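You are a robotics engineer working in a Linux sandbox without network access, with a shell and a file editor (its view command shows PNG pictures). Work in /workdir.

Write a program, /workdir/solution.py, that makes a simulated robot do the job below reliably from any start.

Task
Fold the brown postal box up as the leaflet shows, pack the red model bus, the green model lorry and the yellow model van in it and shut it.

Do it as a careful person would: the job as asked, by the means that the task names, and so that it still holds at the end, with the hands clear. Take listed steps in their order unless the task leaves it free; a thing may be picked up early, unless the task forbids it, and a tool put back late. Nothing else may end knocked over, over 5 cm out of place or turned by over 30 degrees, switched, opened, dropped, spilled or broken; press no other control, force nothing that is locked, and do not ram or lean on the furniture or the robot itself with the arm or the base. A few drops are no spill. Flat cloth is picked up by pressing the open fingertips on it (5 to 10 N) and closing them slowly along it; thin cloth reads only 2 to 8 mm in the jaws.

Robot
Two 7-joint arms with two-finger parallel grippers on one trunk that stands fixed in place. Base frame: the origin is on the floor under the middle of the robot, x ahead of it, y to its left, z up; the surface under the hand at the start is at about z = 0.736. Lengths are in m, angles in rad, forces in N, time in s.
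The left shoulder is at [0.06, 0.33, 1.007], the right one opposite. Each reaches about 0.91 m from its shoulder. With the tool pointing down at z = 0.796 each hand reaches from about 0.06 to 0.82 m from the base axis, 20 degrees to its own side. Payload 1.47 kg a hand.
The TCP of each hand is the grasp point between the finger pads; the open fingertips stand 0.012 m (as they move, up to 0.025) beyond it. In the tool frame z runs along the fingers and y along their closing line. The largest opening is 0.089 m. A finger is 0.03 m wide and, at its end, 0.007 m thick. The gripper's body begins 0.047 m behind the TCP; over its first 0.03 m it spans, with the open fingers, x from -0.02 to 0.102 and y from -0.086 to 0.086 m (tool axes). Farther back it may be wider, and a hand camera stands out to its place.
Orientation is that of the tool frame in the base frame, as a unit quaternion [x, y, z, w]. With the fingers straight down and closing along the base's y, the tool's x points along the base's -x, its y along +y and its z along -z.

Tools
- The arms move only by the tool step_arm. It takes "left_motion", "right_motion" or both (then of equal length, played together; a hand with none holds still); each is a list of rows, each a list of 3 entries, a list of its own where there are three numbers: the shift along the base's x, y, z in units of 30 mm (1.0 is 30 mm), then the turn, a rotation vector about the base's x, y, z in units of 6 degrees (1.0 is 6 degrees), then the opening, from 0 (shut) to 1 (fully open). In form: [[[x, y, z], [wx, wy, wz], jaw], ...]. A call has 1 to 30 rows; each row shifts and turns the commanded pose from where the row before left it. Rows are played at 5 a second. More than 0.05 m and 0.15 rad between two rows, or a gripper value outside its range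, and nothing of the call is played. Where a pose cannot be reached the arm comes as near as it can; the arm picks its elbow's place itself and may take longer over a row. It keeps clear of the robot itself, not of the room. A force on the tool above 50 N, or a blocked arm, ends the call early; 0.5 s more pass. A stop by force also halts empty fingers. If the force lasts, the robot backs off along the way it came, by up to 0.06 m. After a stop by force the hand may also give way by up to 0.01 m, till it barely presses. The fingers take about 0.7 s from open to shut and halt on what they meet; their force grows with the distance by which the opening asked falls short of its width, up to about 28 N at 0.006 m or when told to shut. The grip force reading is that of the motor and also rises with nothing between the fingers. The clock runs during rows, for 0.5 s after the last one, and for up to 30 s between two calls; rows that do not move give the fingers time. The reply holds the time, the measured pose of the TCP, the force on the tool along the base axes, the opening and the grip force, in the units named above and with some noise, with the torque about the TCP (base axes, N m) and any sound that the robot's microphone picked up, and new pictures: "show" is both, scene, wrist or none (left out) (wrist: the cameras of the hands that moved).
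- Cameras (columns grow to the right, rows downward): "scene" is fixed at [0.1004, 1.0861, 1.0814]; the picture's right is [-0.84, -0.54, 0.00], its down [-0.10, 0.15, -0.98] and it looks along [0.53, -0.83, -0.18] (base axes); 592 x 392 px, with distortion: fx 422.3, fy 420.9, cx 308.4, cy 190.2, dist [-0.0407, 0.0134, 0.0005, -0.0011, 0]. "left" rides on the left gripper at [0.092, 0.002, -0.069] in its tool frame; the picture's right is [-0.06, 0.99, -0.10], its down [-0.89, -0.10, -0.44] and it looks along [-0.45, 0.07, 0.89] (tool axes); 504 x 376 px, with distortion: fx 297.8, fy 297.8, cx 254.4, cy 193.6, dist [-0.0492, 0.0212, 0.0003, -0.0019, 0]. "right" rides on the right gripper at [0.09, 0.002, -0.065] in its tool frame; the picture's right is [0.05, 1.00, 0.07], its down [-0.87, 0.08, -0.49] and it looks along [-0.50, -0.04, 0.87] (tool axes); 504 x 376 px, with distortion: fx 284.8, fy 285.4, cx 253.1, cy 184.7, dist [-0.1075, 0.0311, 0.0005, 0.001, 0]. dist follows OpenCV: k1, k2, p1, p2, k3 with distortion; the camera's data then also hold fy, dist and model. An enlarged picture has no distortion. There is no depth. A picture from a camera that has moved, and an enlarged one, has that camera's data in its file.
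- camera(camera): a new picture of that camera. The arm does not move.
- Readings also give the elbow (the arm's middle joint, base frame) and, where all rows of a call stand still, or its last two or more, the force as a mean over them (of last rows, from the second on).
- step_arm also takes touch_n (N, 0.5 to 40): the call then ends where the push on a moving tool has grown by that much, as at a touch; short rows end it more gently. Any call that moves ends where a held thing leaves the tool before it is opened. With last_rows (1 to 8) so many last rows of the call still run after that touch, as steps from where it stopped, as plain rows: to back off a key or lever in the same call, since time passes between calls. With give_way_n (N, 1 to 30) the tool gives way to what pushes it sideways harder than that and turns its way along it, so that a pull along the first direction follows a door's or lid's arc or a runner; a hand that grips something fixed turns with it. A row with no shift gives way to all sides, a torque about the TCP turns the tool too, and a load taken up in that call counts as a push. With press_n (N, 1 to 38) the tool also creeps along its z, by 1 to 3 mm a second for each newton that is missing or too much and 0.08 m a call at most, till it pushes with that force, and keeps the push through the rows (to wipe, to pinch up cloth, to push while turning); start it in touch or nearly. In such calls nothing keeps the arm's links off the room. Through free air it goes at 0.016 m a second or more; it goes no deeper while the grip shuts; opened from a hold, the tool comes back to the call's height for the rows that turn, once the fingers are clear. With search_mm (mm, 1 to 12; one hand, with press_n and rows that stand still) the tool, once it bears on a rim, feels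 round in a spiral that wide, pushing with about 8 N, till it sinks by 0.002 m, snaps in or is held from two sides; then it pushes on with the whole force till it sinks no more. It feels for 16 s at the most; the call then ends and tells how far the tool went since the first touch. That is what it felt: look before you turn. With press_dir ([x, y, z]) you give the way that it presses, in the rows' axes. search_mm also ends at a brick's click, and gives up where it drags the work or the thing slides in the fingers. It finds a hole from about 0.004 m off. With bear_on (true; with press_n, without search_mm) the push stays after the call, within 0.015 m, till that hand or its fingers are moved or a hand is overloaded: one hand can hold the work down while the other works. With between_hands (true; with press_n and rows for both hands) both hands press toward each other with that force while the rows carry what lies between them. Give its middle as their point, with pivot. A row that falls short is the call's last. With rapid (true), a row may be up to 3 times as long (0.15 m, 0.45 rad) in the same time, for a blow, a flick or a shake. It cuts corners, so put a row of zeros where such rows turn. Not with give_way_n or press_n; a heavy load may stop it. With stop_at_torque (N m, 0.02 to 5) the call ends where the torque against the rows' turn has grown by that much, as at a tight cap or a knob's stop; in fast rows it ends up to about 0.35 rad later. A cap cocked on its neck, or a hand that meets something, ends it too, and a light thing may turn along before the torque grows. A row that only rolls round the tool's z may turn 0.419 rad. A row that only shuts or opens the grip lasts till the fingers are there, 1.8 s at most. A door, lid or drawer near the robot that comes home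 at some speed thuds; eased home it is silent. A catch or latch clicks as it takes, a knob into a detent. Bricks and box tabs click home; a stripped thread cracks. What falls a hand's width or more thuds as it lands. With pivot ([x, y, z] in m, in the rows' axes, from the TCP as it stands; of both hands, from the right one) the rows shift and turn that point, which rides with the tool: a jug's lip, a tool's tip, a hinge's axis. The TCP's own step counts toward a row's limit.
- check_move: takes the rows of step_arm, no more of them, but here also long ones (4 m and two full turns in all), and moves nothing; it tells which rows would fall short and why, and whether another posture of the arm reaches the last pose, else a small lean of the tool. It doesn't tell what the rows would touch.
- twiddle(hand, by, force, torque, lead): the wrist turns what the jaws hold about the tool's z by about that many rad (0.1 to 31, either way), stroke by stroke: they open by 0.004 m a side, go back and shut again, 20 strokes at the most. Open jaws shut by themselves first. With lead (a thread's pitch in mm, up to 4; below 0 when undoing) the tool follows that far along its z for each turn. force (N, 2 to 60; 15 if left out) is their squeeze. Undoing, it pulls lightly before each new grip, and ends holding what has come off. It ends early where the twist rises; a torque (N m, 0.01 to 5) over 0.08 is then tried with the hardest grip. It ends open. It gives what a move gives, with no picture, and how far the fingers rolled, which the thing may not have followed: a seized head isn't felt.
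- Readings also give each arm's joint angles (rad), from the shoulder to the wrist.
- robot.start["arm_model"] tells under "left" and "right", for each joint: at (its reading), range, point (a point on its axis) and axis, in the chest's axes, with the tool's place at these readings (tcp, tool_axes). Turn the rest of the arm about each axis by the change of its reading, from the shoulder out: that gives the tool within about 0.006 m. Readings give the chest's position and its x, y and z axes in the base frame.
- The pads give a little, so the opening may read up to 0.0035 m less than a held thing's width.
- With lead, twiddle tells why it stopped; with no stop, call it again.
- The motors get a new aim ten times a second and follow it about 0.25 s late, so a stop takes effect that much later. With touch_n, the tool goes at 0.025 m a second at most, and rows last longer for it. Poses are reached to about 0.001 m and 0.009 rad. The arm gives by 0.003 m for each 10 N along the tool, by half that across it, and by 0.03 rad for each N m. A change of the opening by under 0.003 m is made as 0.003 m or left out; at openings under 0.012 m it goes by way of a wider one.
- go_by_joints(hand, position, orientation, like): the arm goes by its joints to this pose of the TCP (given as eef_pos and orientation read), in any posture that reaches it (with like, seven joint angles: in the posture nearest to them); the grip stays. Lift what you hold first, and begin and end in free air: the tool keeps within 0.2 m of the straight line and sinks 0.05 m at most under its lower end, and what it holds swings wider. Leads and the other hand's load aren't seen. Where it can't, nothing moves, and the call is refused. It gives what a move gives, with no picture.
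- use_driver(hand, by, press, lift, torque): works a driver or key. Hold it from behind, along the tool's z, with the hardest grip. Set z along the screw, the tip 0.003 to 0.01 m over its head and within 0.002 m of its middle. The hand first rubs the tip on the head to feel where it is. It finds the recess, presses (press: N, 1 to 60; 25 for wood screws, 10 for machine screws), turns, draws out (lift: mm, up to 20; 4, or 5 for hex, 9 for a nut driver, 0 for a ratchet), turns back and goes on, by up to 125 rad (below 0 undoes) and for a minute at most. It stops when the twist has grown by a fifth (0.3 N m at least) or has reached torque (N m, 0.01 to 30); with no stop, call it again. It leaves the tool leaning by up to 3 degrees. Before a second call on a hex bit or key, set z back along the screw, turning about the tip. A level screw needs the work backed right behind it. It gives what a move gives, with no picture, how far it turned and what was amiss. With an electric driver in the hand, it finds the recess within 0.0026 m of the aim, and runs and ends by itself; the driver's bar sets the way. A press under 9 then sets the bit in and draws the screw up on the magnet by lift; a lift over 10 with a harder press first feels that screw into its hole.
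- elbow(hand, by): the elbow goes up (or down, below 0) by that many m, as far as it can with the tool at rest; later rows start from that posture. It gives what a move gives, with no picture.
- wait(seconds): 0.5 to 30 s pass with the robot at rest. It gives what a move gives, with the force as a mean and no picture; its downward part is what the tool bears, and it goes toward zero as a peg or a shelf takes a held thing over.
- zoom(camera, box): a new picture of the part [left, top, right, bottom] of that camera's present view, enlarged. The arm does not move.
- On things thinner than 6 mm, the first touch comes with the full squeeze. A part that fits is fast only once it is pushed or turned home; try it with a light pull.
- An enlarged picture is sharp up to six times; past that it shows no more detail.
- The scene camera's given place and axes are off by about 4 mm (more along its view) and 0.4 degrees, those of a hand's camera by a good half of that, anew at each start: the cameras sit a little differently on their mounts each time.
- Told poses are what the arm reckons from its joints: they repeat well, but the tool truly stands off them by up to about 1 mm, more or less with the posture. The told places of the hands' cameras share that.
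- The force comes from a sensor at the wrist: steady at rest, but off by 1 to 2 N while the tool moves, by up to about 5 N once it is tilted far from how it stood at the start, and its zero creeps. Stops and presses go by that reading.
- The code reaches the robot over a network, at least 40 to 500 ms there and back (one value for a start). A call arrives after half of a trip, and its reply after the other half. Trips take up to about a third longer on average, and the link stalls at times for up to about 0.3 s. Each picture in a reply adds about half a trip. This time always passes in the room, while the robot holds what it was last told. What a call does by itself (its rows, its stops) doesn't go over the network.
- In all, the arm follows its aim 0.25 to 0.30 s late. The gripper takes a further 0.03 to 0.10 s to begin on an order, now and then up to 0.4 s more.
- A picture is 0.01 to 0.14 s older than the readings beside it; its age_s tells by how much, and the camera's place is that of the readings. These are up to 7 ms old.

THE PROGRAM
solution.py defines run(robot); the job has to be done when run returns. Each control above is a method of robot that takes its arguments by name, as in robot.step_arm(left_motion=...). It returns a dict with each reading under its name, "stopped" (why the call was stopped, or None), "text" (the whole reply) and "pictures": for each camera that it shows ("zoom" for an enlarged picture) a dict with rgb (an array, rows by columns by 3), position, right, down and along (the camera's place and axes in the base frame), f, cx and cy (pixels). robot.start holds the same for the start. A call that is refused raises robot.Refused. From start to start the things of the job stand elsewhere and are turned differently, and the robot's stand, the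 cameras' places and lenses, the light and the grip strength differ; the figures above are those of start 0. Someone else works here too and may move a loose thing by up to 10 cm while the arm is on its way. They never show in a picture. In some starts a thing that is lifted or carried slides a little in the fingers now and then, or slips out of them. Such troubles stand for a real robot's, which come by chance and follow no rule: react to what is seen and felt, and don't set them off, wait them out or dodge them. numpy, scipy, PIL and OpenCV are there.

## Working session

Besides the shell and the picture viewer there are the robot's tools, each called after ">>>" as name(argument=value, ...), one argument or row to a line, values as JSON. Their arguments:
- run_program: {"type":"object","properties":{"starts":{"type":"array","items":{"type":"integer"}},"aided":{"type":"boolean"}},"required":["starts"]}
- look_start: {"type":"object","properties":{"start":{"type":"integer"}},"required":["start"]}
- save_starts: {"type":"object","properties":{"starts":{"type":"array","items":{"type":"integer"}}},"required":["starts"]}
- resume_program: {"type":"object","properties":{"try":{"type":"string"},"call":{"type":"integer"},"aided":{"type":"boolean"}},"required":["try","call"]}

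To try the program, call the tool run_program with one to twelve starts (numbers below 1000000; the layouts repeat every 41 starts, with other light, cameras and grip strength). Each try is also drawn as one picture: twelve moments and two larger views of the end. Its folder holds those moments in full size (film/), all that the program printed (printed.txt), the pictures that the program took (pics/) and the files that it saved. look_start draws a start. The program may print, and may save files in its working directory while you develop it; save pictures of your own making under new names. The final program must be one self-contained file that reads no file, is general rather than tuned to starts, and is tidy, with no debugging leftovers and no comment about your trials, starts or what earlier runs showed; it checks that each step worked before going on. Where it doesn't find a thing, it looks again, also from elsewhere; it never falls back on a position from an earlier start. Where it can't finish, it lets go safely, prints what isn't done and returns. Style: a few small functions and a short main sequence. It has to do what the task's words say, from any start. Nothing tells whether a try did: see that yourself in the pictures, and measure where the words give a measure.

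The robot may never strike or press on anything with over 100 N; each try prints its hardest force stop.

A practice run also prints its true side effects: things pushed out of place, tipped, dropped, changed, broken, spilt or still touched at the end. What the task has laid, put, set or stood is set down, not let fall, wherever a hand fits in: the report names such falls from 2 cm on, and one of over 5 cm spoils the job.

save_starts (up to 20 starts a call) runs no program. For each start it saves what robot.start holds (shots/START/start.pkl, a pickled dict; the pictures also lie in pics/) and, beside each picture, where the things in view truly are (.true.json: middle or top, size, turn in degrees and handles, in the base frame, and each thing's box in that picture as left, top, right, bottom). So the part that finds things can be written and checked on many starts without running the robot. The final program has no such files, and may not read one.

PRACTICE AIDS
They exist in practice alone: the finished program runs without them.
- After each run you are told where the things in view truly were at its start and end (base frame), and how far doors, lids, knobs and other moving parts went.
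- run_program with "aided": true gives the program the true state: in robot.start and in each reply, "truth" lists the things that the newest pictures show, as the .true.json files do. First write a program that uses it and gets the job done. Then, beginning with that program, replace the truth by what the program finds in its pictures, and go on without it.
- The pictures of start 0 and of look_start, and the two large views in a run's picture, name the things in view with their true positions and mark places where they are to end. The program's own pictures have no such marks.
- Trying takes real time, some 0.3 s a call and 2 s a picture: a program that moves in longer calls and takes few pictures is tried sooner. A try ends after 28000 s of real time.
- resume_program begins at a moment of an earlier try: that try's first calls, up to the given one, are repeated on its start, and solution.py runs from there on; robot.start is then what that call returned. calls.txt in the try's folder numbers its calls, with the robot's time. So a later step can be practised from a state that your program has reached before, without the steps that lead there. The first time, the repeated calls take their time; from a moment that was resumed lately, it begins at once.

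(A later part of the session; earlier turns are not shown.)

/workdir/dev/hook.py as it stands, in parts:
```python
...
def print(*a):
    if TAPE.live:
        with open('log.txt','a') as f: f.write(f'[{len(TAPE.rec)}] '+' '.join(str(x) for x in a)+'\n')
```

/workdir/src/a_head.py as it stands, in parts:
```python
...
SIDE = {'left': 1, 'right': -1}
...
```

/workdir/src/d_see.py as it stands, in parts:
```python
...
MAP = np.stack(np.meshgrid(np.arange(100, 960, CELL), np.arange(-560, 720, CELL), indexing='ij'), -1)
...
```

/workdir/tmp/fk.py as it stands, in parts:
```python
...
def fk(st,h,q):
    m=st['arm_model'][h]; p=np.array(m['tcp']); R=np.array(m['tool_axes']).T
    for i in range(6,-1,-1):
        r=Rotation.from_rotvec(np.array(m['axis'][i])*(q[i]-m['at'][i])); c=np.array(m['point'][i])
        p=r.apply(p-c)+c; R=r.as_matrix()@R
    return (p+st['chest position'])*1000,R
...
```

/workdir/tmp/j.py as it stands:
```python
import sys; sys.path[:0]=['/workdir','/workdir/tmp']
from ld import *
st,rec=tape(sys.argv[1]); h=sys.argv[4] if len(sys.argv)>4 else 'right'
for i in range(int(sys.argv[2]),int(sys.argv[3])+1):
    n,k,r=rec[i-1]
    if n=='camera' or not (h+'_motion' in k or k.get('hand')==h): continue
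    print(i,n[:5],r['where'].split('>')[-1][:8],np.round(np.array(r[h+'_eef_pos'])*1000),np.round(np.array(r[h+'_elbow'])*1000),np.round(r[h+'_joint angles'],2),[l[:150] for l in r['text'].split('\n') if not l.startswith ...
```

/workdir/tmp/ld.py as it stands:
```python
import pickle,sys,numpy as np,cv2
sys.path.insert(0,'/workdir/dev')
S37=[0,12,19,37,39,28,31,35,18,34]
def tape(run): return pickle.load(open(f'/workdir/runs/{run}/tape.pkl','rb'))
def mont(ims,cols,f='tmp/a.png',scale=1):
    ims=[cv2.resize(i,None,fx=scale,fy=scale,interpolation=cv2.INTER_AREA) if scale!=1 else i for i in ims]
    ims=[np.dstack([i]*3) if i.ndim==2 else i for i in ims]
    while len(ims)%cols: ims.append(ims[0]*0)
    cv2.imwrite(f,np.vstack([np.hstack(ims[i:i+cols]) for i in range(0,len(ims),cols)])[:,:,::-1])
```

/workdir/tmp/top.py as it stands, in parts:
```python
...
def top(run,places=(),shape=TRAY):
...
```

```bash
cd /workdir && python3 -c "
from PIL import Image
ims=[Image.open('runs/049_start29/film/'+n) for n in ('08_479s.png','09_673s.png')]
print(ims[0].size)
w,h=ims[0].size
o=Image.new('RGB',(2*w,h))
for i,m in enumerate(ims): o.paste(m,(i*w,0))
o.save('tmp/a.png')
"; python3 - <<'E'
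import sys; sys.path[:0]=['/workdir','/workdir/tmp']
from ld import *
st,rec=tape('049_start29')
import pprint
m=st['arm_model']['right']
for k in m: print(k,np.round(m[k],3).tolist())
E
cat tmp/top.py; cat tmp/t9.py
```

```text
(640, 400)
at [0.947, -0.174, -0.43, 1.977, -0.075, 1.323, -2.598]
range [[-3.054, 3.054], [-2.025, 2.059], [-3.054, 3.054], [-0.052, 3.159], [-3.054, 3.054], [-1.658, 3.107], [-3.054, 3.054]]
point [[0.06, -0.33, 0.0], [0.06, -0.33, 0.0], [0.03, -0.371, 0.289], [0.076, -0.346, 0.297], [0.379, -0.17, 0.288], [0.379, -0.17, 0.288], [0.444, -0.131, 0.191]]
axis [[0.0, 0.0, 1.0], [-0.812, 0.584, 0.0], [-0.101, -0.141, 0.985], [-0.499, 0.864, 0.072], [0.831, 0.5, -0.244], [-0.516, 0.857, 0.0], [0.0, 0.0, -1.0]]
import sys,glob,warnings; sys.path[:0]=['/workdir','/workdir/tmp']; warnings.simplefilter('ignore')
from ld import *
exec(''.join(open(f).read() for f in sorted(glob.glob('/workdir/src/*.py'))))
def top(run,places=(),shape=TRAY):
    st,rec=tape(run); marks,(edge,room)=pickle.load(open(f'/workdir/runs/{run}/marks.pkl','rb'))
    pics=[Picture(k['camera'],r['pictures'][k['camera']]) for n,k,r in rec[:18] if n=='camera']
    z=marks[0][1]['z']
    tops=np.array([np.where(p.from_above(p.rgb.max(2)>40,z)[...,None]>.99,p.from_above(p.rgb,z),np.nan) for p in pics])
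    im=np.nan_to_num(np.nanmedian(tops,0)).astype(np.uint8); im[room<0]//=2
    for pl,c in zip(places,((255,0,0),(0,255,0),(0,0,255))):
        for q in ((placed(np.array(pl,float),shape)-MAP[0,0])[:,::-1]/CELL).round().astype(int): cv2.circle(im,tuple(q.tolist()),1,c,-1)
    return cv2.resize(im[::-1,::-1],(592,392))
def film(run,i): return cv2.resize(cv2.imread(sorted(glob.glob(f'/workdir/runs/{run}/film/*'))[i])[:,:,::-1],(592,392))
import sys,glob,pickle,warnings; sys.path[:0]=['/workdir','/workdir/tmp']; warnings.simplefilter('ignore')
from ld import *
exec(''.join(open(f).read() for f in sorted(glob.glob('/workdir/src/*.py'))))
for d in sorted(sum([glob.glob(f'/workdir/runs/{r}_start*') for r in sys.argv[1:]],[])):
    marks,(edge,room)=pickle.load(open(d+'/marks.pkl','rb')); T=Table(edge,room); now=place_of(marks[0][1]); o=d.split('/')[-1]
    for s in (SIDES,FRONT,WINGS,BACK,SHUT):
        g=best_place(T,s,now)
        if not strain(T,s,now)<max(strain(T,s,g)+7,1): now=g
        o+=f' | {now.round().astype(int).tolist()} {strain(T,s,now):.0f}'
    print(o)Traceback (most recent call last):
  File "<stdin>", line 6, in <module>
    return _wrapfunc(a, 'round', decimals=decimals, out=out)
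    return _wrapit(obj, method, *args, **kwds)
    result = getattr(arr, method)(*args, **kwds)
numpy._core._exceptions._UFuncOutputCastingError: Cannot cast ufunc 'multiply' output from dtype('float64') to dtype('bool') with casting rule 'same_kind'
```

View /workdir/tmp/a.png

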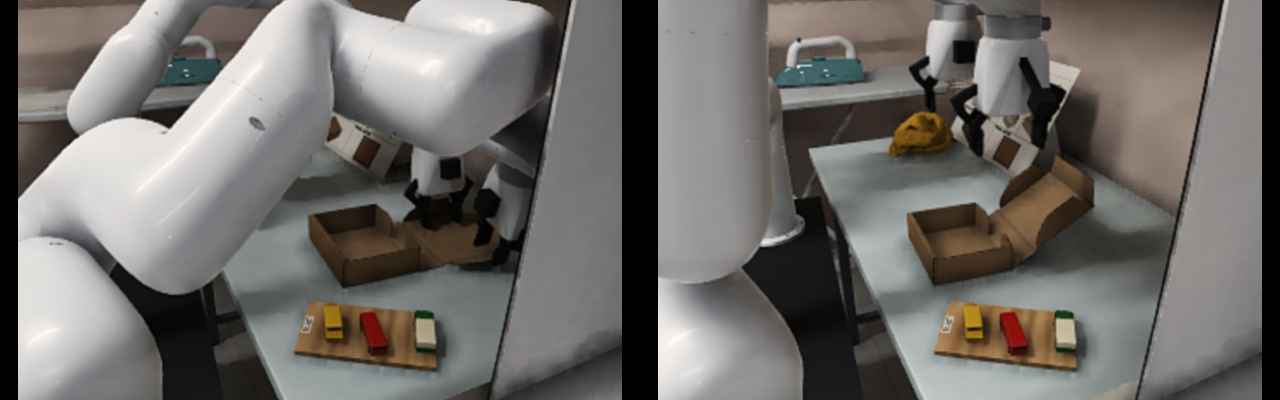

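```bash
cd /workdir && cat tmp/t11.py; cat tmp/ld.py; python3 - <<'E'
import json,glob,numpy as np
for s in (29,):
    for f in glob.glob(f'/workdir/shots/{s}/pics/*.true.json'):
        d=json.load(open(f)); print(f); 
        for t in (d if isinstance(d,list) else d.get('things',d)): print('  ',t)
E
```

```text
exec(open('/workdir/tmp/fk.py').read())
import json
def rect(t):
    s=np.array(t['size'][:2])*500; g=np.array([(x,y) for x in np.linspace(-1,1,40) for y in (-1,1)]+[(x,y) for y in np.linspace(-1,1,12) for x in (-1,1)])*s
    return np.array(t['centre'][:2])*1000+turned(g,t['yaw'])
o=[]
for s in range(40):
    T={}
    for f in glob.glob(f'/workdir/shots/{s}/**/*.true.json',recursive=True):
        j=json.load(open(f)); j=j if isinstance(j,list) else j.get('things',j)
        T.update({t['name'].split()[-1]:t for t in j if 'model ' in t['name'] and 'board' not in t['name']})
    c=[];n=len(T); ys=[round(t['centre'][1]*100) for t in T.values()]
    while len(T)>1:
        P={k:Frame(x=t['centre'][0]*1000,y=t['centre'][1]*1000,z=0,yaw=t['yaw']) for k,t in T.items()}
        k=max(P,key=lambda k:elbow_room(P,k)); t=T.pop(k)
        q=turned(np.vstack([rect(u) for u in T.values()])-np.array(t['centre'][:2])*1000,-t['yaw']); q=q[abs(q[:,0])<17]
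        c.append(min(abs(q[:,1]).min() if len(q) else 99,99))
    o.append(f'{s}:n{n} {np.round(c).astype(int).tolist()}')
print('; '.join(o))
print(t['size'])
import pickle,sys,numpy as np,cv2
sys.path.insert(0,'/workdir/dev')
S37=[0,12,19,37,39,28,31,35,18,34]
def tape(run): return pickle.load(open(f'/workdir/runs/{run}/tape.pkl','rb'))
def mont(ims,cols,f='tmp/a.png',scale=1):
    ims=[cv2.resize(i,None,fx=scale,fy=scale,interpolation=cv2.INTER_AREA) if scale!=1 else i for i in ims]
    ims=[np.dstack([i]*3) if i.ndim==2 else i for i in ims]
    while len(ims)%cols: ims.append(ims[0]*0)
    cv2.imwrite(f,np.vstack([np.hstack(ims[i:i+cols]) for i in range(0,len(ims),cols)])[:,:,::-1])
/workdir/shots/29/pics/000_scene.true.json
   {'name': 'brown postal box', 'centre': [0.437, 0.216, 0.733], 'size': [0.173, 0.143, 0.003], 'yaw': -89.0, 'tilt': 0, 'foot_top_z': [0.731, 0.734], 'box': [261, 202, 358, 255]}
   {'name': 'red model bus', 'centre': [0.379, -0.11, 0.752], 'size': [0.071, 0.025, 0.022], 'yaw': -100.0, 'tilt': 0, 'foot_top_z': [0.741, 0.763], 'box': [334, 305, 363, 349]}
   {'name': 'brown postal box inside', 'top': [0.439, 0.216, 0.734], 'size': [0.146, 0.106], 'yaw': -89.0}
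   {'name': 'green model lorry', 'centre': [0.45, -0.128, 0.752], 'size': [0.073, 0.027, 0.022], 'yaw': 63.0, 'tilt': 0, 'foot_top_z': [0.741, 0.763], 'box': [387, 304, 410, 346]}
   {'name': 'yellow model van', 'centre': [0.333, -0.073, 0.752], 'size': [0.06, 0.026, 0.022], 'yaw': -106.0, 'tilt': 0, 'foot_top_z': [0.741, 0.763], 'box': [300, 299, 320, 336]}
   {'name': 'brown postal box left side', 'centre': [0.435, 0.328, 0.733], 'moves': 'turns', 'axis': [1.0, 0.02, 0.0], 'pivot': [0.435, 0.302, 0.733], 'now': -0.0, 'shut_open': [90.0, 0.0], 'box': [256, 193, 322, 212]}
   {'name': 'brown postal box back wall', 'centre': [0.534, 0.218, 0.733], 'moves': 'turns', 'axis': [0.02, -1.0, 0.0], 'pivot': [0.508, 0.217, 0.733], 'now': -0.0, 'shut_open': [90.0, 0.0], 'box': [322, 198, 381, 241]}
   {'name': 'brown postal box left back ear', 'centre': [0.532, 0.33, 0.733], 'handles': [[0.554, 0.32, 0.733]], 'moves': 'turns', 'axis': [0.02, -1.0, 0.0], 'pivot': [0.503, 0.33, 0.733], 'now': 0.0, 'shut_open': [90.0, 0.0], 'box': [313, 191, 344, 202]}
   {'name': 'model board', 'centre': [0.38, -0.091, 0.736], 'size': [0.113, 0.193, 0.009], 'yaw': -119.0, 'tilt': 0, 'foot_top_z': [0.731, 0.741], 'box': [270, 294, 411, 366]}
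   {'name': 'brown postal box front wall', 'centre': [0.34, 0.214, 0.733], 'moves': 'turns', 'axis': [-0.02, 1.0, 0.0], 'pivot': [0.365, 0.215, 0.733], 'now': -0.0, 'shut_open': [90.0, 0.0], 'box': [237, 213, 288, 260]}
   {'name': 'brown postal box left front ear', 'centre': [0.337, 0.326, 0.733], 'handles': [[0.315, 0.315, 0.733]], 'moves': 'turns', 'axis': [-0.02, 1.0, 0.0], 'pivot': [0.367, 0.327, 0.733], 'now': -0.0, 'shut_open': [90.0, 0.0], 'box': [231, 203, 262, 217]}
   {'name': 'brown postal box wall top', 'centre': [0.311, 0.214, 0.733], 'moves': 'turns', 'axis': [-0.02, 1.0, 0.0], 'pivot': [0.314, 0.214, 0.733], 'now': -0.0, 'shut_open': [90.0, 0.0], 'box': [235, 217, 261, 260]}
   {'name': 'brown postal box right side', 'centre': [0.439, 0.104, 0.733], 'moves': 'turns', 'axis': [-1.0, -0.02, 0.0], 'pivot': [0.438, 0.129, 0.733], 'now': -0.0, 'shut_open': [90.0, 0.0], 'box': [289, 240, 369, 269]}
   {'name': 'brown postal box lid', 'centre': [0.626, 0.219, 0.733], 'moves': 'turns', 'axis': [0.02, -1.0, 0.0], 'pivot': [0.559, 0.218, 0.733], 'now': 0.0, 'shut_open': [90.0, 0.0], 'box': [344, 191, 436, 235]}
   {'name': 'brown postal box right back ear', 'centre': [0.536, 0.106, 0.733], 'handles': [[0.557, 0.11, 0.733]], 'moves': 'turns', 'axis': [0.02, -1.0, 0.0], 'pivot': [0.507, 0.104, 0.733], 'now': 0.0, 'shut_open': [90.0, 0.0], 'box': [357, 236, 392, 254]}
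   {'name': 'brown postal box inner wall', 'centre': [0.282, 0.213, 0.733], 'handles': [[0.265, 0.213, 0.733]], 'moves': 'turns', 'axis': [-0.02, 1.0, 0.0], 'pivot': [0.307, 0.214, 0.733], 'now': -0.0, 'shut_open': [90.0, 0.0], 'box': [213, 218, 257, 264]}
/workdir/shots/29/pics/000_right.true.json
   {'name': 'brown postal box', 'centre': [0.437, 0.216, 0.733], 'size': [0.173, 0.143, 0.003], 'yaw': -89.0, 'tilt': 0, 'foot_top_z': [0.731, 0.734], 'box': [436, -3, 526, 124]}
   {'name': 'red model bus', 'centre': [0.379, -0.11, 0.752], 'size': [0.071, 0.025, 0.022], 'yaw': -100.0, 'tilt': 0, 'foot_top_z': [0.741, 0.763], 'box': [219, 5, 293, 39]}
   {'name': 'brown postal box inside', 'top': [0.439, 0.216, 0.734], 'size': [0.146, 0.106], 'yaw': -89.0}
   {'name': 'green model lorry', 'centre': [0.45, -0.128, 0.752], 'size': [0.073, 0.027, 0.022], 'yaw': 63.0, 'tilt': 0, 'foot_top_z': [0.741, 0.763], 'box': [207, 67, 276, 114]}
   {'name': 'yellow model van', 'centre': [0.333, -0.073, 0.752], 'size': [0.06, 0.026, 0.022], 'yaw': -106.0, 'tilt': 0, 'foot_top_z': [0.741, 0.763], 'box': [268, -21, 322, -9]}
   {'name': 'brown postal box left side', 'centre': [0.435, 0.328, 0.733], 'moves': 'turns', 'axis': [1.0, 0.02, 0.0], 'pivot': [0.435, 0.302, 0.733], 'now': -0.0, 'shut_open': [90.0, 0.0]}
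   {'name': 'brown postal box back wall', 'centre': [0.534, 0.218, 0.733], 'moves': 'turns', 'axis': [0.02, -1.0, 0.0], 'pivot': [0.508, 0.217, 0.733], 'now': -0.0, 'shut_open': [90.0, 0.0], 'box': [432, 114, 526, 159]}
   {'name': 'brown postal box left back ear', 'centre': [0.532, 0.33, 0.733], 'handles': [[0.554, 0.32, 0.733]], 'moves': 'turns', 'axis': [0.02, -1.0, 0.0], 'pivot': [0.503, 0.33, 0.733], 'now': 0.0, 'shut_open': [90.0, 0.0]}
   {'name': 'model board', 'centre': [0.38, -0.091, 0.736], 'size': [0.113, 0.193, 0.009], 'yaw': -119.0, 'tilt': 0, 'foot_top_z': [0.731, 0.741], 'box': [189, -20, 357, 121]}
   {'name': 'brown postal box front wall', 'centre': [0.34, 0.214, 0.733], 'moves': 'turns', 'axis': [-0.02, 1.0, 0.0], 'pivot': [0.365, 0.215, 0.733], 'now': -0.0, 'shut_open': [90.0, 0.0], 'box': [463, -14, 520, 7]}
   {'name': 'brown postal box left front ear', 'centre': [0.337, 0.326, 0.733], 'handles': [[0.315, 0.315, 0.733]], 'moves': 'turns', 'axis': [-0.02, 1.0, 0.0], 'pivot': [0.367, 0.327, 0.733], 'now': -0.0, 'shut_open': [90.0, 0.0]}
   {'name': 'brown postal box wall top', 'centre': [0.311, 0.214, 0.733], 'moves': 'turns', 'axis': [-0.02, 1.0, 0.0], 'pivot': [0.314, 0.214, 0.733], 'now': -0.0, 'shut_open': [90.0, 0.0]}
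   {'name': 'brown postal box right side', 'centre': [0.439, 0.104, 0.733], 'moves': 'turns', 'axis': [-1.0, -0.02, 0.0], 'pivot': [0.438, 0.129, 0.733], 'now': -0.0, 'shut_open': [90.0, 0.0], 'box': [401, 1, 469, 124]}
   {'name': 'brown postal box lid', 'centre': [0.626, 0.219, 0.733], 'moves': 'turns', 'axis': [0.02, -1.0, 0.0], 'pivot': [0.559, 0.218, 0.733], 'now': 0.0, 'shut_open': [90.0, 0.0], 'box': [418, 147, 526, 231]}
   {'name': 'brown postal box right back ear', 'centre': [0.536, 0.106, 0.733], 'handles': [[0.557, 0.11, 0.733]], 'moves': 'turns', 'axis': [0.02, -1.0, 0.0], 'pivot': [0.507, 0.104, 0.733], 'now': 0.0, 'shut_open': [90.0, 0.0], 'box': [401, 120, 440, 162]}
   {'name': 'brown postal box inner wall', 'centre': [0.282, 0.213, 0.733], 'handles': [[0.265, 0.213, 0.733]], 'moves': 'turns', 'axis': [-0.02, 1.0, 0.0], 'pivot': [0.307, 0.214, 0.733], 'now': -0.0, 'shut_open': [90.0, 0.0]}
/workdir/shots/29/pics/000_left.true.json
   {'name': 'brown postal box', 'centre': [0.437, 0.216, 0.733], 'size': [0.173, 0.143, 0.003], 'yaw': -89.0, 'tilt': 0, 'foot_top_z': [0.731, 0.734], 'box': [116, -13, 302, 128]}
   {'name': 'red model bus', 'centre': [0.379, -0.11, 0.752], 'size': [0.071, 0.025, 0.022], 'yaw': -100.0, 'tilt': 0, 'foot_top_z': [0.741, 0.763]}
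   {'name': 'brown postal box inside', 'top': [0.439, 0.216, 0.734], 'size': [0.146, 0.106], 'yaw': -89.0}
   {'name': 'green model lorry', 'centre': [0.45, -0.128, 0.752], 'size': [0.073, 0.027, 0.022], 'yaw': 63.0, 'tilt': 0, 'foot_top_z': [0.741, 0.763]}
   {'name': 'yellow model van', 'centre': [0.333, -0.073, 0.752], 'size': [0.06, 0.026, 0.022], 'yaw': -106.0, 'tilt': 0, 'foot_top_z': [0.741, 0.763]}
   {'name': 'brown postal box left side', 'centre': [0.435, 0.328, 0.733], 'moves': 'turns', 'axis': [1.0, 0.02, 0.0], 'pivot': [0.435, 0.302, 0.733], 'now': -0.0, 'shut_open': [90.0, 0.0], 'box': [290, -12, 355, 126]}
   {'name': 'brown postal box back wall', 'centre': [0.534, 0.218, 0.733], 'moves': 'turns', 'axis': [0.02, -1.0, 0.0], 'pivot': [0.508, 0.217, 0.733], 'now': -0.0, 'shut_open': [90.0, 0.0], 'box': [142, 126, 291, 168]}
   {'name': 'brown postal box left back ear', 'centre': [0.532, 0.33, 0.733], 'handles': [[0.554, 0.32, 0.733]], 'moves': 'turns', 'axis': [0.02, -1.0, 0.0], 'pivot': [0.503, 0.33, 0.733], 'now': 0.0, 'shut_open': [90.0, 0.0], 'box': [291, 124, 334, 171]}
   {'name': 'model board', 'centre': [0.38, -0.091, 0.736], 'size': [0.113, 0.193, 0.009], 'yaw': -119.0, 'tilt': 0, 'foot_top_z': [0.731, 0.741]}
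   {'name': 'brown postal box front wall', 'centre': [0.34, 0.214, 0.733], 'moves': 'turns', 'axis': [-0.02, 1.0, 0.0], 'pivot': [0.365, 0.215, 0.733], 'now': -0.0, 'shut_open': [90.0, 0.0], 'box': [121, -13, 214, -10]}
   {'name': 'brown postal box left front ear', 'centre': [0.337, 0.326, 0.733], 'handles': [[0.315, 0.315, 0.733]], 'moves': 'turns', 'axis': [-0.02, 1.0, 0.0], 'pivot': [0.367, 0.327, 0.733], 'now': -0.0, 'shut_open': [90.0, 0.0], 'box': [302, -13, 350, -8]}
   {'name': 'brown postal box wall top', 'centre': [0.311, 0.214, 0.733], 'moves': 'turns', 'axis': [-0.02, 1.0, 0.0], 'pivot': [0.314, 0.214, 0.733], 'now': -0.0, 'shut_open': [90.0, 0.0]}
   {'name': 'brown postal box right side', 'centre': [0.439, 0.104, 0.733], 'moves': 'turns', 'axis': [-1.0, -0.02, 0.0], 'pivot': [0.438, 0.129, 0.733], 'now': -0.0, 'shut_open': [90.0, 0.0], 'box': [68, -8, 145, 125]}
   {'name': 'brown postal box lid', 'centre': [0.626, 0.219, 0.733], 'moves': 'turns', 'axis': [0.02, -1.0, 0.0], 'pivot': [0.559, 0.218, 0.733], 'now': 0.0, 'shut_open': [90.0, 0.0], 'box': [152, 165, 286, 250]}
   {'name': 'brown postal box right back ear', 'centre': [0.536, 0.106, 0.733], 'handles': [[0.557, 0.11, 0.733]], 'moves': 'turns', 'axis': [0.02, -1.0, 0.0], 'pivot': [0.507, 0.104, 0.733], 'now': 0.0, 'shut_open': [90.0, 0.0], 'box': [102, 123, 147, 168]}
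   {'name': 'brown postal box inner wall', 'centre': [0.282, 0.213, 0.733], 'handles': [[0.265, 0.213, 0.733]], 'moves': 'turns', 'axis': [-0.02, 1.0, 0.0], 'pivot': [0.307, 0.214, 0.733], 'now': -0.0, 'shut_open': [90.0, 0.0]}
```

```bash
cd /workdir && python3 - <<'E'
exec(open('tmp/top.py').read())
ims=[top(r) for r in ('049_start29','049_start31','049_start32')]
sc=[cv2.imread(f'/workdir/shots/{s}/pics/000_scene.png')[:,:,::-1] for s in (29,31,32)]
cv2.imwrite('tmp/a.png',np.vstack([np.hstack(ims),np.hstack([cv2.resize(s,(592,392)) for s in sc])])[:,:,::-1])
E
```

```text
(no output)
```

View /workdir/tmp/a.png

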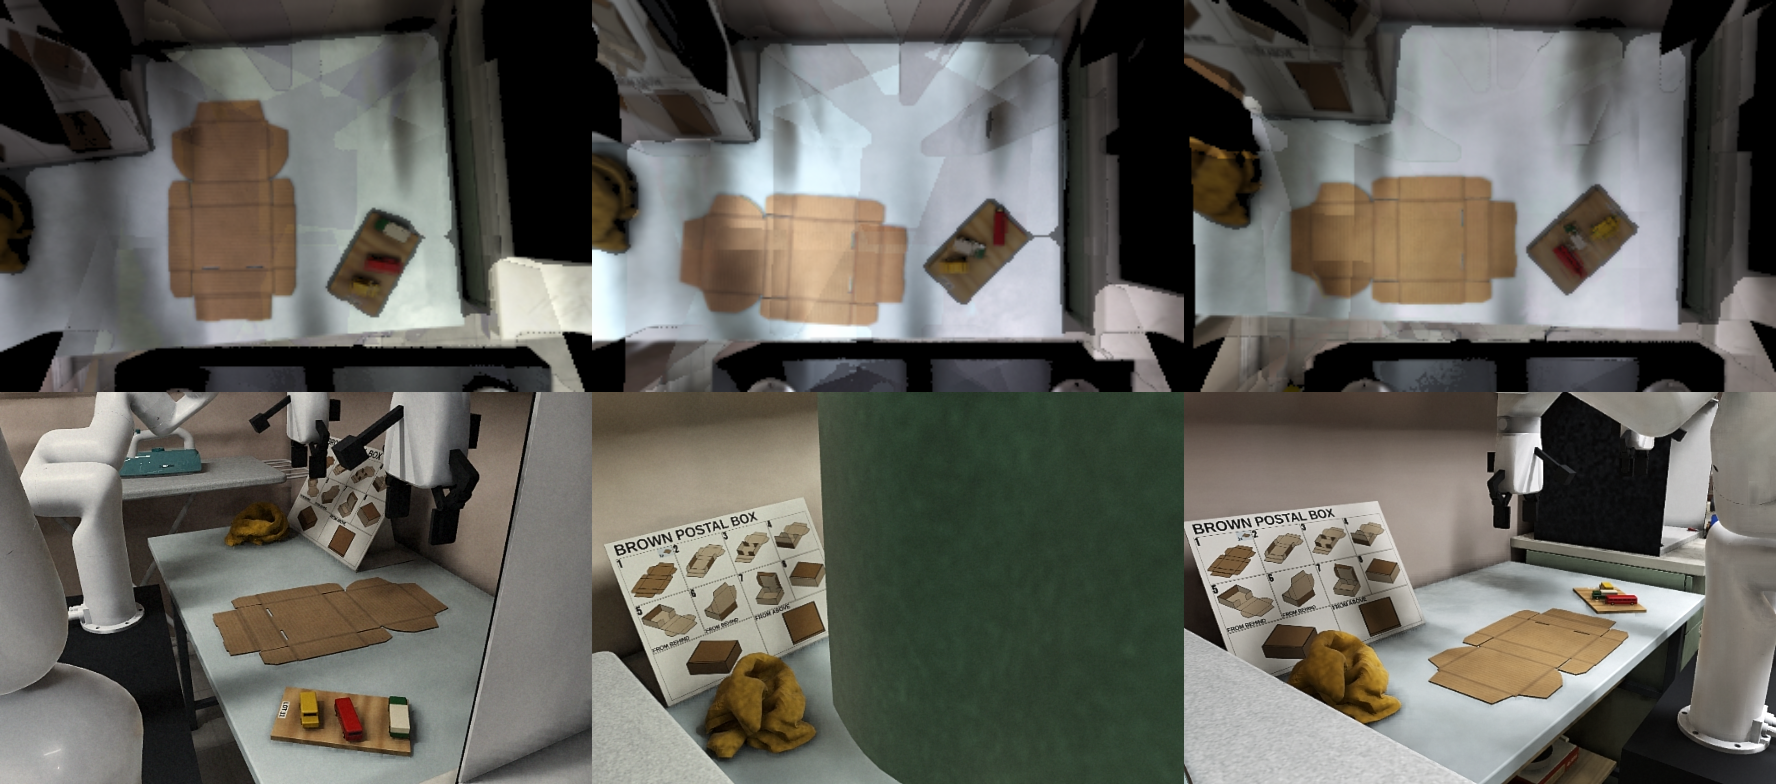

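```bash
cd /workdir && cat > tmp/t14.py <<'E'
exec(open('/workdir/tmp/fk.py').read())
import json,os
def chain(st,h,q):
    m=st['arm_model'][h]; P=np.array(m['point'],float); A=np.array(m['axis'],float)
    for i in range(7):
        r=Rotation.from_rotvec(A[i]*(q[i]-m['at'][i])); P[i+1:]=r.apply(P[i+1:]-P[i])+P[i] if i<6 else P[7:]; A[i+1:]=r.apply(A[i+1:]) if i<6 else A[7:]
    return (P+st['chest position'])*1000,A
D={}
for d in sorted(glob.glob('/workdir/runs/04[4-79]_start*')+glob.glob('/workdir/runs/05*_start*')):
    run=d.split('/')[-1]
    try: st,rec=tape(run); marks,(edge,room)=pickle.load(open(d+'/marks.pkl','rb'))
    except Exception as e: continue
    sw=None
    for r in [st]+[r for _,_,r in rec]:
        for t in r.get('truth') or []:
            if 'switch' in t['name'] and 'tent' in t['name']: sw=np.array(t['centre'])*1000
    rows=[(i+1,r['where'],*chain(st,'right',r['right_joint angles']),'forearm' in r['text'],'blocked' in r['text']) for i,(n,k,r) in enumerate(rec) if 'right_joint angles' in r and n!='camera']
    D[run]=(sw,edge,room,rows,marks)
pickle.dump(D,open('/workdir/tmp/D.pkl','wb'))
E
python3 tmp/t14.py; python3 - <<'E'
exec(open('/workdir/tmp/fk.py').read())
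D=pickle.load(open('/workdir/tmp/D.pkl','rb'))
seen=set()
for run,(sw,edge,room,rows,marks) in D.items():
    s=int(run.split('start')[1])
    ends=[MAP[0,(room[(x-100)//4]>0).argmax(),1] for x in range(400,700,20)]
    if s not in seen: print(s,None if sw is None else sw.round()[:2],np.round(edge,3),np.median(ends),min(ends),max(ends))
    seen.add(s)
for run,(sw,edge,room,rows,marks) in D.items():
    for i,w,P,A,f,b in rows:
        if f and b: print(run,i,w[-20:],P[3].round(),P[5].round(),A[5].round(2))
E
```

```text
0 None [3.8e+02 7.5e-02] -560.0 -560 -560
1 None [ 2.46e+02 -1.10e-01] -432.0 -560 -408
19 None [200.   0.] -312.0 -324 -312
28 [ 542. -416.] [ 2.46e+02 -7.50e-02] -468.0 -560 -288
35 [ 458. -586.] [ 2.06e+02 -6.50e-02] -404.0 -412 -396
4 None [ 2.9e+02 -2.0e-02] -220.0 -416 -120
2 None [ 2.0e+02 -2.5e-02] -460.0 -464 -456
3 [ 518. -337.] [ 2.32e+02 -1.05e-01] -236.0 -560 -216
5 None [2.42e+02 1.10e-01] -560.0 -560 -548
6 [ 616. -368.] [3.28e+02 2.00e-02] -560.0 -560 -40
7 None [2.92e+02 9.00e-02] -540.0 -560 -332
8 None [ 2.24e+02 -5.50e-02] -292.0 -300 -288
10 [ 447. -490.] [2.9e+02 3.0e-02] -392.0 -560 -316
11 None [2.94e+02 4.00e-02] -420.0 -424 -124
13 None [ 2.04e+02 -1.00e-02] -560.0 -560 -364
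14 None [2.86e+02 7.00e-02] -372.0 -384 -348
15 [ 661. -429.] [ 2.88e+02 -6.00e-02] -560.0 -560 -560
16 [ 504. -388.] [2.74e+02 4.50e-02] -308.0 -560 -304
17 [ 464. -423.] [ 2.52e+02 -9.00e-02] -316.0 -560 -300
18 [ 479. -446.] [2.66e+02 6.00e-02] -360.0 -560 -348
20 [ 499. -540.] [ 2.8e+02 -7.0e-02] -364.0 -424 -148
9 None [2.06e+02 5.00e-03] -380.0 -560 -312
21 [ 426. -409.] [2.08e+02 1.00e-02] -328.0 -508 -48
22 None [ 1.92e+02 -1.50e-02] -336.0 -336 -320
23 None [2.92e+02 1.50e-02] -412.0 -412 -156
24 None [2.96e+02 1.05e-01] -360.0 -376 -76
25 [ 519. -538.] [ 2.98e+02 -7.00e-02] -424.0 -432 -144
26 None [ 2.64e+02 -4.50e-02] -560.0 -560 -560
27 None [ 2.58e+02 -4.50e-02] -420.0 -444 -268
30 [ 473. -378.] [ 2.50e+02 -1.05e-01] -256.0 -560 -20
29 None [ 2.22e+02 -8.50e-02] -252.0 -264 -240
31 None [2.1e+02 5.0e-03] -288.0 -292 -56
32 None [2.46e+02 3.50e-02] -356.0 -360 -348
33 [ 463. -549.] [2.88e+02 9.50e-02] -480.0 -496 -208
34 [ 557. -533.] [ 2.82e+02 -1.10e-01] -376.0 -392 -84
36 None [ 3.74e+02 -1.15e-01] -560.0 -560 -392
37 None [2.66e+02 8.50e-02] -392.0 -404 -380
38 [ 499. -490.] [ 2.66e+02 -1.00e-01] -364.0 -376 -120
39 [ 409. -598.] [2.86e+02 8.00e-02] -508.0 -560 -400
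046_start13 366 work>attempt>shut [ 270. -407. 1204.] [ 516. -193. 1073.] [-0.48  0.75  0.46]
047_start22 362 work>attempt>shut [ 257. -295. 1228.] [ 539. -140. 1089.] [-0.21  0.89  0.41]
049_start29 214 ng>overfold>prise_up [ 304. -225. 1141.] [ 591.  -72. 1009.] [-0.37  0.91  0.19]
049_start29 227 t>fold_wing>overfold [ 312. -231. 1132.] [ 594.  -61. 1011.] [-0.34  0.88  0.33]
049_start29 342 ack>attempt>set_down [ 283. -308. 1203.] [ 416.   -9. 1075.] [-0.97  0.25  0.01]
049_start29 343 pack>attempt [ 288. -308. 1196.] [ 417.   -8. 1067.] [-0.97  0.23  0.  ]
049_start31 247 t>fold_wing>overfold [ 302. -227. 1146.] [ 585.  -64. 1017.] [-0.21  0.88  0.43]
049_start32 334 ack>attempt>lay_flat [ 213. -384. 1256.] [ 423. -164. 1081.] [-0.82  0.57 -0.01]
049_start32 423 ack>attempt>lay_flat [ 248. -424. 1218.] [ 442. -167. 1079.] [-0.9   0.45  0.  ]
```

```bash
cd /workdir && cat mk2 dev/hook.py; python3 tmp/j.py 049_start29 196 207 right; python3 tmp/j.py 049_start29 230 245 right; python3 - <<'E'
exec(open('/workdir/tmp/t14.py').read().split('D={}')[0])
st,rec=tape('049_start29')
for c in (220,229):
    q=np.array(rec[c-1][2]['right_joint angles'])
    for k in range(16):
        p,R=fk(st,'right',q); J=[]
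        for i in range(7):
            d=q.copy(); d[i]+=1e-4; p2,R2=fk(st,'right',d); J.append(np.r_[(p2-p)/1000,Rotation.from_matrix(R2@R.T).as_rotvec()]/1e-4)
        n=np.linalg.svd(np.array(J).T)[2][-1]; n*=np.sign(n[0])
        if k%3==0: print(c,q.round(2),chain(st,'right',q)[0][3].round(),chain(st,'right',q)[1][3].round(2))
        q=q+.1*n
E
```

```text
#!/bin/bash
# usage: [X=dev/exp.py] mk2 final | mk2 REPAIR(0/1) [run call]
cd /workdir; cat src/*.py $X > solution.py
if [ "$1" != final ]; then
echo "REPAIR=$1" >> solution.py
if [ -n "$2" ]; then echo "RESUME=('$2',$3)" >> solution.py; else echo "RESUME=None" >> solution.py; fi
cat dev/hook.py >> solution.py; fi; python3 -c "import solution"

# ===== development hook: logs truth, optionally repairs vision by it
PB = 'brown postal box'
SH={'left side':'LS','right side':'RS','left front ear':'LFE','right front ear':'RFE','left back ear':'LBE','right back ear':'RBE','front wall':'FW','wall top':'WT','inner wall':'IW','back wall':'BW','lid':'LID','flap':'FL','left wing':'LW','right wing':'RW'}
TN={'flap':'lid flap','left wing':'left lid wing','right wing':'right lid wing'}
def things_of(rec):
    T = {}
    for r in rec[-2:] if rec[-1][0] == 'camera' else rec[-1:]:
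        T.update({t['name']: t for t in r[2].get('truth', [])})
    return T
def truebox(T):
    M={'':(0,0),' back wall':(71.5,0),' front wall':(-71.5,0),' left side':(0,86.5),' right side':(0,-86.5)}
    out = {k: T[PB+' '+TN.get(k,k)]['now'] for k in SH if PB+' '+TN.get(k,k) in T}
    a=np.array([M[k] for k in M if PB+k in T]); b=np.array([T[PB+k].get('pivot',T[PB+k]['centre'])[:2] for k in M if PB+k in T])*1000
    if len(a) > 1:
        A=a-a.mean(0);B=b-b.mean(0); th=np.degrees(np.arctan2((A[:,0]*B[:,1]-A[:,1]*B[:,0]).sum(),(A*B).sum()))
        c=b.mean(0)-turned(a.mean(0),th); out.update(x=c[0],y=c[1],yaw=th)
    if PB in T: out['z']=T[PB]['centre'][2]*1000-1.5
    return out
def versus(box, tag, keys=()):
    t = truebox(things_of(TAPE.rec)); o = tag
    if 'x' in t:
        e = [*turned([box['x']-t['x'], box['y']-t['y']], -t['yaw']), (box['yaw']-t['yaw']+180)%360-180]
        o += f" at {t['x']:.0f},{t['y']:.0f},{t['yaw']:.0f} e {e[0]:.1f},{e[1]:.1f},{e[2]:.1f}"
    else: e = [0, 0, 0]; o += f" seen {box['x']:.0f},{box['y']:.0f},{box['yaw']:.0f}"
    o += ''.join(f" {SH[k]} {box[k]:.0f}/{t.get(k, np.nan):.0f}" for k in SH if abs(box[k]-t.get(k,box[k])) > 7 or (k in keys and 'ear' not in k))
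    if REPAIR and max(map(abs, e)) > 3: box.update({k: t[k] for k in ('x','y','yaw')}); o += ' REPAIRED'
    print(o); return t
Q = []
_ci = Crease.__init__
def _ci2(self, box, panel, *a): _ci(self, box, panel, *a); self.panel = panel
Crease.__init__ = _ci2
def wrap(name, after=None, before=None):
    f = globals()[name]
    def g(*a, **k):
        if before: before(*a, **k)
        r = f(*a, **k)
        if after: after(r, *a, **k)
        return r
    globals()[name] = g
def mark(kind):
    def m(arms, box, *p, **k): Q.clear(); TAPE.marks.append([kind, dict(box), p, dict(arms.mounts), len(TAPE.rec)])
    return m
wrap('fit_box', lambda r, *a, **k: Q.append(r))
wrap('approach', lambda r, arms, box, *a: Q[-1] < .6 and versus(box, f'  glance {Q[-1]:.2f}'), lambda arms, box, g: mark('glance')(arms, box))
_look = look
def look(arms, box, *p, **k):
    mark('look')(arms, box, *p); r = None
    try: r = _look(arms, box, *p, **k)
    except Failed as e:
        print('LOOK FAILED', e)
        if not REPAIR: raise
        box.update({k: v for k, v in truebox(things_of(TAPE.rec)).items() if k != 'z'})
    versus(box, f'look {max(Q+[0]):.2f}x{len(Q)}', p[0] if p else ()); return r
def _sv(r, arms):
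    t = truebox({t['name']: t for c in TAPE.rec for t in c[2].get('truth', [])})
    print(f"survey {Q[-1]:.2f} dz {r[0]['z']-t.get('z',np.nan):.1f} edge {r[1].edge[0]} at", place_of(r[0]).round()); TAPE.table = (r[1].edge, r[1].room)
wrap('survey', _sv)
wrap('best_place', lambda r, table, stage, now: print('goal', r.round(), 'strain', strain(table, stage, now).round(), strain(table, stage, r).round()))
wrap('slide_blank', None, lambda arms, box, to, turn: print('  slide', (to - box.point([59,0,0])[:2]).round(), round(turn)))
wrap('prise_up', lambda r, *a: (lambda v: v < 16 and print('  ajar', v))(truebox(things_of(TAPE.rec)).get(a[1].panel, 99)))

wrap('set_down', lambda r, arms, box, n: print('  set', n, [(box_local(box, t), t['tilt']) for k, t in things_of(TAPE.rec).items() if k.endswith(n)]))
def box_local(box, t): c = np.array(t['centre']) * 1000 - box.point([0, 0, 0]); return np.round([*turned(c[:2], -box['yaw']), c[2], (t['yaw'] - box['yaw'] + 90) % 180 - 90]).tolist()
import pickle, traceback, builtins
class Tape:
    def __init__(s, robot, resume=None):
        s.robot = robot; s.Refused = robot.Refused; s.rec = []; s.old = []; s.start = robot.start; s.marks = []; s.table = None
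        if resume:
            s.start, rec = pickle.load(open(f'/workdir/runs/{resume[0]}/tape.pkl', 'rb')); s.old = rec[:resume[1]]
    @property
    def live(s): return len(s.rec) >= len(s.old)
    def __getattr__(s, name):
        def call(**kw):
            if len(s.rec) < len(s.old):
                n, k, r = s.old[len(s.rec)]
                assert n == name, (len(s.rec), n, name)
                for m in ('left_motion', 'right_motion'):
                    if m in k or m in kw:
                        a = np.array([[*x[0], *x[1], x[2]] for x in k[m]]); c = np.array([[*x[0], *x[1], x[2]] for x in kw[m]])
                        assert a.shape == c.shape and abs(a - c).max() < .02, ('tape differs at call', len(s.rec) + 1)
            else:
                r = getattr(s.robot, name)(**kw)
            r['where'] = '>'.join(f.name for f in traceback.extract_stack() if f.name in WHERE)
            s.rec.append((name, kw, r))
            for l in r['text'].split('\n'):
                if name != 'camera' and not l.startswith(('clock','left_','right_','chest','left joints','right joints')) and 'changed by as' not in l and 'left the tool' not in l and 'stops so far' not in l: print('   !', r['where'], l[:260])
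            return r
        return call
WHERE = {k for k, v in list(globals().items()) if callable(v)} - {'run', 'g', 'call'}
_run = run
def run(robot):
    global TAPE
    TAPE = t = Tape(robot, RESUME)
    try:
        _run(t)
    except Failed as e:
        t.old = []; print('FAILED', e, t.rec[-1][2]['where'])
    except Exception:
        t.old = []; print(traceback.format_exc()[-1200:])
    print('end', [c[2]['clock'] for c in t.rec if 'clock' in c[2]][-1], {SH.get(k, k): round(v) for k, v in truebox(things_of(t.rec)).items()})
    pickle.dump((t.start, t.rec), open('tape.pkl', 'wb')); pickle.dump((t.marks, t.table), open('marks.pkl', 'wb'))
def print(*a):
    if TAPE.live:
        with open('log.txt','a') as f: f.write(f'[{len(TAPE.rec)}] '+' '.join(str(x) for x in a)+'\n')
198 step_ look [649.  79. 762.] [ 296. -189. 1121.] [0.53 1.   0.02 1.18 0.3  0.82 1.93] ['stopped in row 5 (right hand): the held thing left the tool; the commanded pose is now the measured one']
199 step_ look [649.  77. 770.] [ 295. -190. 1125.] [0.53 0.98 0.02 1.18 0.29 0.83 1.93] []
200 step_ look [498.  -3. 984.] [ 155. -253. 1279.] [ 0.72  0.25 -0.09  1.69  0.02  1.21  2.19] []
201 go_by look [497.  -4. 984.] [ 154. -253. 1279.] [ 0.72  0.24 -0.09  1.69  0.02  1.21  2.2 ] []
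204 step_ approach [662.   3. 847.] [ 290. -218. 1159.] [0.44 0.86 0.06 1.14 0.06 1.1  0.45] []
207 step_ approach [664.   4. 773.] [ 303. -212. 1132.] [0.44 0.96 0.06 1.17 0.06 0.96 0.44] []
230 go_by look [498.  -4. 983.] [ 151. -248. 1278.] [ 0.82  0.25 -0.2   1.69  0.05  1.21  2.18] ['stops so far: 2']
233 step_ approach [668.  62. 847.] [ 305. -183. 1089.] [0.54 1.12 0.02 0.68 0.08 1.31 0.39] ['stops so far: 2']
236 step_ approach [668.  62. 772.] [ 309. -180. 1070.] [0.54 1.18 0.02 0.78 0.09 1.15 0.38] ['stops so far: 2']
240 step_ overfold [664. 104. 773.] [ 320. -209. 1085.] [0.39 1.13 0.23 0.97 0.3  0.9  0.17] ['stops so far: 2']
242 step_ overfold [667.  73. 792.] [ 309. -177. 1065.] [0.55 1.2  0.02 0.68 0.08 1.22 0.4 ] ['stops so far: 2']
245 step_ look [492.  14. 984.] [ 154. -244. 1276.] [ 0.8   0.27 -0.14  1.66  0.04  1.22  2.21] ['stops so far: 2']
220 [0.43 0.88 0.1  1.1  0.02 1.12 0.47] [ 294. -218. 1153.] [-0.47  0.88  0.08]
220 [ 0.54  0.88 -0.1   1.1   0.19  1.13  0.39] [ 284. -201. 1154.] [-0.46  0.89 -0.08]
220 [ 0.66  0.89 -0.3   1.09  0.36  1.15  0.31] [ 275. -184. 1151.] [-0.43  0.87 -0.23]
220 [ 0.77  0.93 -0.51  1.08  0.53  1.19  0.24] [ 267. -167. 1145.] [-0.4   0.83 -0.39]
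220 [ 0.86  0.98 -0.71  1.07  0.71  1.24  0.17] [ 259. -150. 1136.] [-0.34  0.77 -0.54]
220 [ 0.94  1.06 -0.9   1.05  0.89  1.31  0.12] [ 253. -135. 1123.] [-0.27  0.68 -0.68]
229 [ 0.61  0.25  0.03  1.69 -0.01  1.2   2.22] [ 159. -258. 1278.] [-0.6   0.8   0.01]
229 [ 0.81  0.25 -0.19  1.69  0.05  1.2   2.18] [ 152. -248. 1278.] [-0.59  0.81 -0.05]
229 [ 1.    0.26 -0.4   1.69  0.11  1.21  2.14] [ 144. -238. 1277.] [-0.57  0.82 -0.1 ]
229 [ 1.19  0.29 -0.62  1.69  0.17  1.21  2.1 ] [ 135. -226. 1276.] [-0.54  0.82 -0.17]
229 [ 1.36  0.33 -0.84  1.68  0.26  1.23  2.04] [ 125. -212. 1272.] [-0.51  0.83 -0.24]
229 [ 1.52  0.41 -1.05  1.68  0.36  1.25  1.97] [ 113. -193. 1266.] [-0.46  0.82 -0.34]
```

```bash
cd /workdir && cat > tmp/t15.py <<'E'
exec(open('/workdir/tmp/fk.py').read())
from collections import defaultdict
S=defaultdict(list)
for d in sorted(sum([glob.glob(f'/workdir/runs/{r}_start*') for r in sys.argv[1:]],[])):
    st,rec=tape(d.split('/')[-1])
    for n,k,r in rec:
        if n=='camera': continue
        w=[x for x in r['where'].split('>') if x not in('fold_box','work','attempt','pack','place_tray','place_blank')]
        for h in SIDE:
            if h+'_motion' in k:
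                q=r[h+'_joint angles']; e=np.array(r[h+'_elbow'])*1000
                S[w[0] if w else '-',h].append([q[0],q[1],q[2],e[0],e[1]])
for k,v in S.items():
    v=np.array(v); print(k,'j1',v[:,0].min().round(1),v[:,0].max().round(1),'j2',v[:,1].min().round(1),v[:,1].max().round(1),'j3',np.percentile(v[:,2],[0,5,50,95,100]).round(2), 'min dist of elbow to (446,-287)',np.hypot(v[:,3]-446,v[:,4]+287).min().round() if k[1]=='right' else '')
E
python3 tmp/t15.py 047 049
```

```text
('survey', 'left') j1 -2.3 0.4 j2 -0.6 1.0 j3 [-0.17 -0.04  0.39  0.85  2.3 ] min dist of elbow to (446,-287) 
('survey', 'right') j1 -0.3 0.9 j2 -0.8 0.0 j3 [-0.49 -0.37  0.12  0.59  0.64] min dist of elbow to (446,-287) 335.0
('slide_blank', 'left') j1 -2.4 0.5 j2 -0.8 0.7 j3 [-0.39 -0.28  0.02  0.96  2.64] min dist of elbow to (446,-287) 
('slide_blank', 'right') j1 -1.9 1.2 j2 -0.7 1.2 j3 [-0.3  -0.23 -0.04  0.8   2.31] min dist of elbow to (446,-287) 139.0
('look', 'left') j1 -2.2 2.4 j2 -0.7 0.8 j3 [-2.15 -0.35  0.03  0.63  2.33] min dist of elbow to (446,-287) 
('look', 'right') j1 -1.5 3.1 j2 -1.0 1.3 j3 [-1.99 -0.64 -0.05  0.64  1.87] min dist of elbow to (446,-287) 134.0
('fold_side', 'left') j1 -0.2 0.7 j2 -0.1 0.4 j3 [-0.76 -0.43 -0.11  0.24  0.64] min dist of elbow to (446,-287) 
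('fold_side', 'right') j1 0.2 1.1 j2 -0.0 0.8 j3 [-0.38 -0.17  0.06  0.28  0.48] min dist of elbow to (446,-287) 174.0
('fold_ears', 'left') j1 -0.1 1.0 j2 -0.6 0.8 j3 [-0.77 -0.49 -0.15  0.09  0.28] min dist of elbow to (446,-287) 
('fold_ears', 'right') j1 0.4 1.1 j2 -0.5 1.1 j3 [-0.56 -0.21  0.02  0.21  0.26] min dist of elbow to (446,-287) 150.0
('drag_tray', 'left') j1 -0.5 1.1 j2 -0.4 0.6 j3 [-0.82 -0.24  0.14  0.44  0.83] min dist of elbow to (446,-287) 
('drag_tray', 'right') j1 0.8 1.5 j2 -0.9 -0.6 j3 [-0.62 -0.57 -0.43 -0.32 -0.21] min dist of elbow to (446,-287) 449.0
('fold_inner_wall', 'left') j1 -1.3 2.6 j2 -0.5 0.4 j3 [-1.88 -0.97  0.25  1.69  1.85] min dist of elbow to (446,-287) 
('fold_inner_wall', 'right') j1 0.6 0.9 j2 0.5 1.1 j3 [-0.37 -0.3  -0.02  0.09  0.11] min dist of elbow to (446,-287) 188.0
('raise_front_wall', 'left') j1 -0.2 2.7 j2 -0.3 0.6 j3 [-2.05 -1.11  0.32  0.62  0.68] min dist of elbow to (446,-287) 
('raise_front_wall', 'right') j1 0.6 0.8 j2 0.4 1.1 j3 [-0.35 -0.27  0.01  0.1   0.12] min dist of elbow to (446,-287) 183.0
('lock_inner_wall', 'left') j1 -1.7 2.7 j2 -0.5 0.6 j3 [-2.06 -0.78  0.58  1.05  2.23] min dist of elbow to (446,-287) 
('lock_inner_wall', 'right') j1 0.4 0.8 j2 -0.1 1.1 j3 [-0.34 -0.24  0.06  0.28  0.31] min dist of elbow to (446,-287) 182.0
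('fold_wing', 'left') j1 -0.2 0.5 j2 0.3 0.9 j3 [-0.37 -0.22  0.06  0.25  0.4 ] min dist of elbow to (446,-287) 
('fold_wing', 'right') j1 0.2 0.8 j2 0.5 1.2 j3 [-0.35 -0.21  0.02  0.17  0.34] min dist of elbow to (446,-287) 126.0
('fold_flap', 'left') j1 0.0 0.4 j2 0.7 1.1 j3 [-0.06 -0.02  0.21  0.26  0.3 ] min dist of elbow to (446,-287) 
('fold_flap', 'right') j1 0.1 0.9 j2 -0.0 0.9 j3 [0.05 0.09 0.51 0.75 0.87] min dist of elbow to (446,-287) 210.0
('raise_back_wall', 'left') j1 0.0 0.7 j2 -0.5 0.8 j3 [-0.18 -0.05  0.19  0.32  0.39] min dist of elbow to (446,-287) 
('raise_back_wall', 'right') j1 0.1 1.0 j2 -0.0 0.9 j3 [0.02 0.1  0.52 0.79 0.89] min dist of elbow to (446,-287) 210.0
('find_models', 'left') j1 0.1 0.6 j2 -0.8 -0.6 j3 [-0.78 -0.68 -0.61 -0.45 -0.4 ] min dist of elbow to (446,-287) 
('find_models', 'right') j1 -0.1 1.6 j2 -1.4 1.0 j3 [-1.05 -0.83 -0.32  0.27  0.62] min dist of elbow to (446,-287) 236.0
('pick', 'right') j1 0.0 2.7 j2 -1.1 0.6 j3 [-2.16 -1.72 -0.43  0.16  0.3 ] min dist of elbow to (446,-287) 216.0
('set_down', 'right') j1 0.2 3.1 j2 -1.3 1.1 j3 [-2.08 -1.69 -0.17  0.37  0.52] min dist of elbow to (446,-287) 102.0
('shut', 'left') j1 0.0 0.7 j2 -0.4 0.6 j3 [-0.06 -0.04  0.19  0.43  0.49] min dist of elbow to (446,-287) 
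('shut', 'right') j1 -0.1 2.8 j2 -0.7 1.3 j3 [-2.08 -1.6  -0.23  0.47  0.57] min dist of elbow to (446,-287) 163.0
('', 'left') j1 -0.4 0.3 j2 -0.6 -0.3 j3 [-0.58 -0.58 -0.53  0.56  0.68] min dist of elbow to (446,-287) 
('', 'right') j1 -0.1 1.6 j2 -0.6 0.3 j3 [-0.52 -0.48 -0.17  0.26  0.3 ] min dist of elbow to (446,-287) 314.0
('-', 'right') j1 3.0 3.1 j2 -1.6 -0.8 j3 [-2.04 -2.04 -1.6  -1.57 -1.57] min dist of elbow to (446,-287) 91.0
('lay_flat', 'right') j1 0.9 2.6 j2 -0.9 0.6 j3 [-2.07 -1.92 -0.86 -0.1  -0.04] min dist of elbow to (446,-287) 241.0
```

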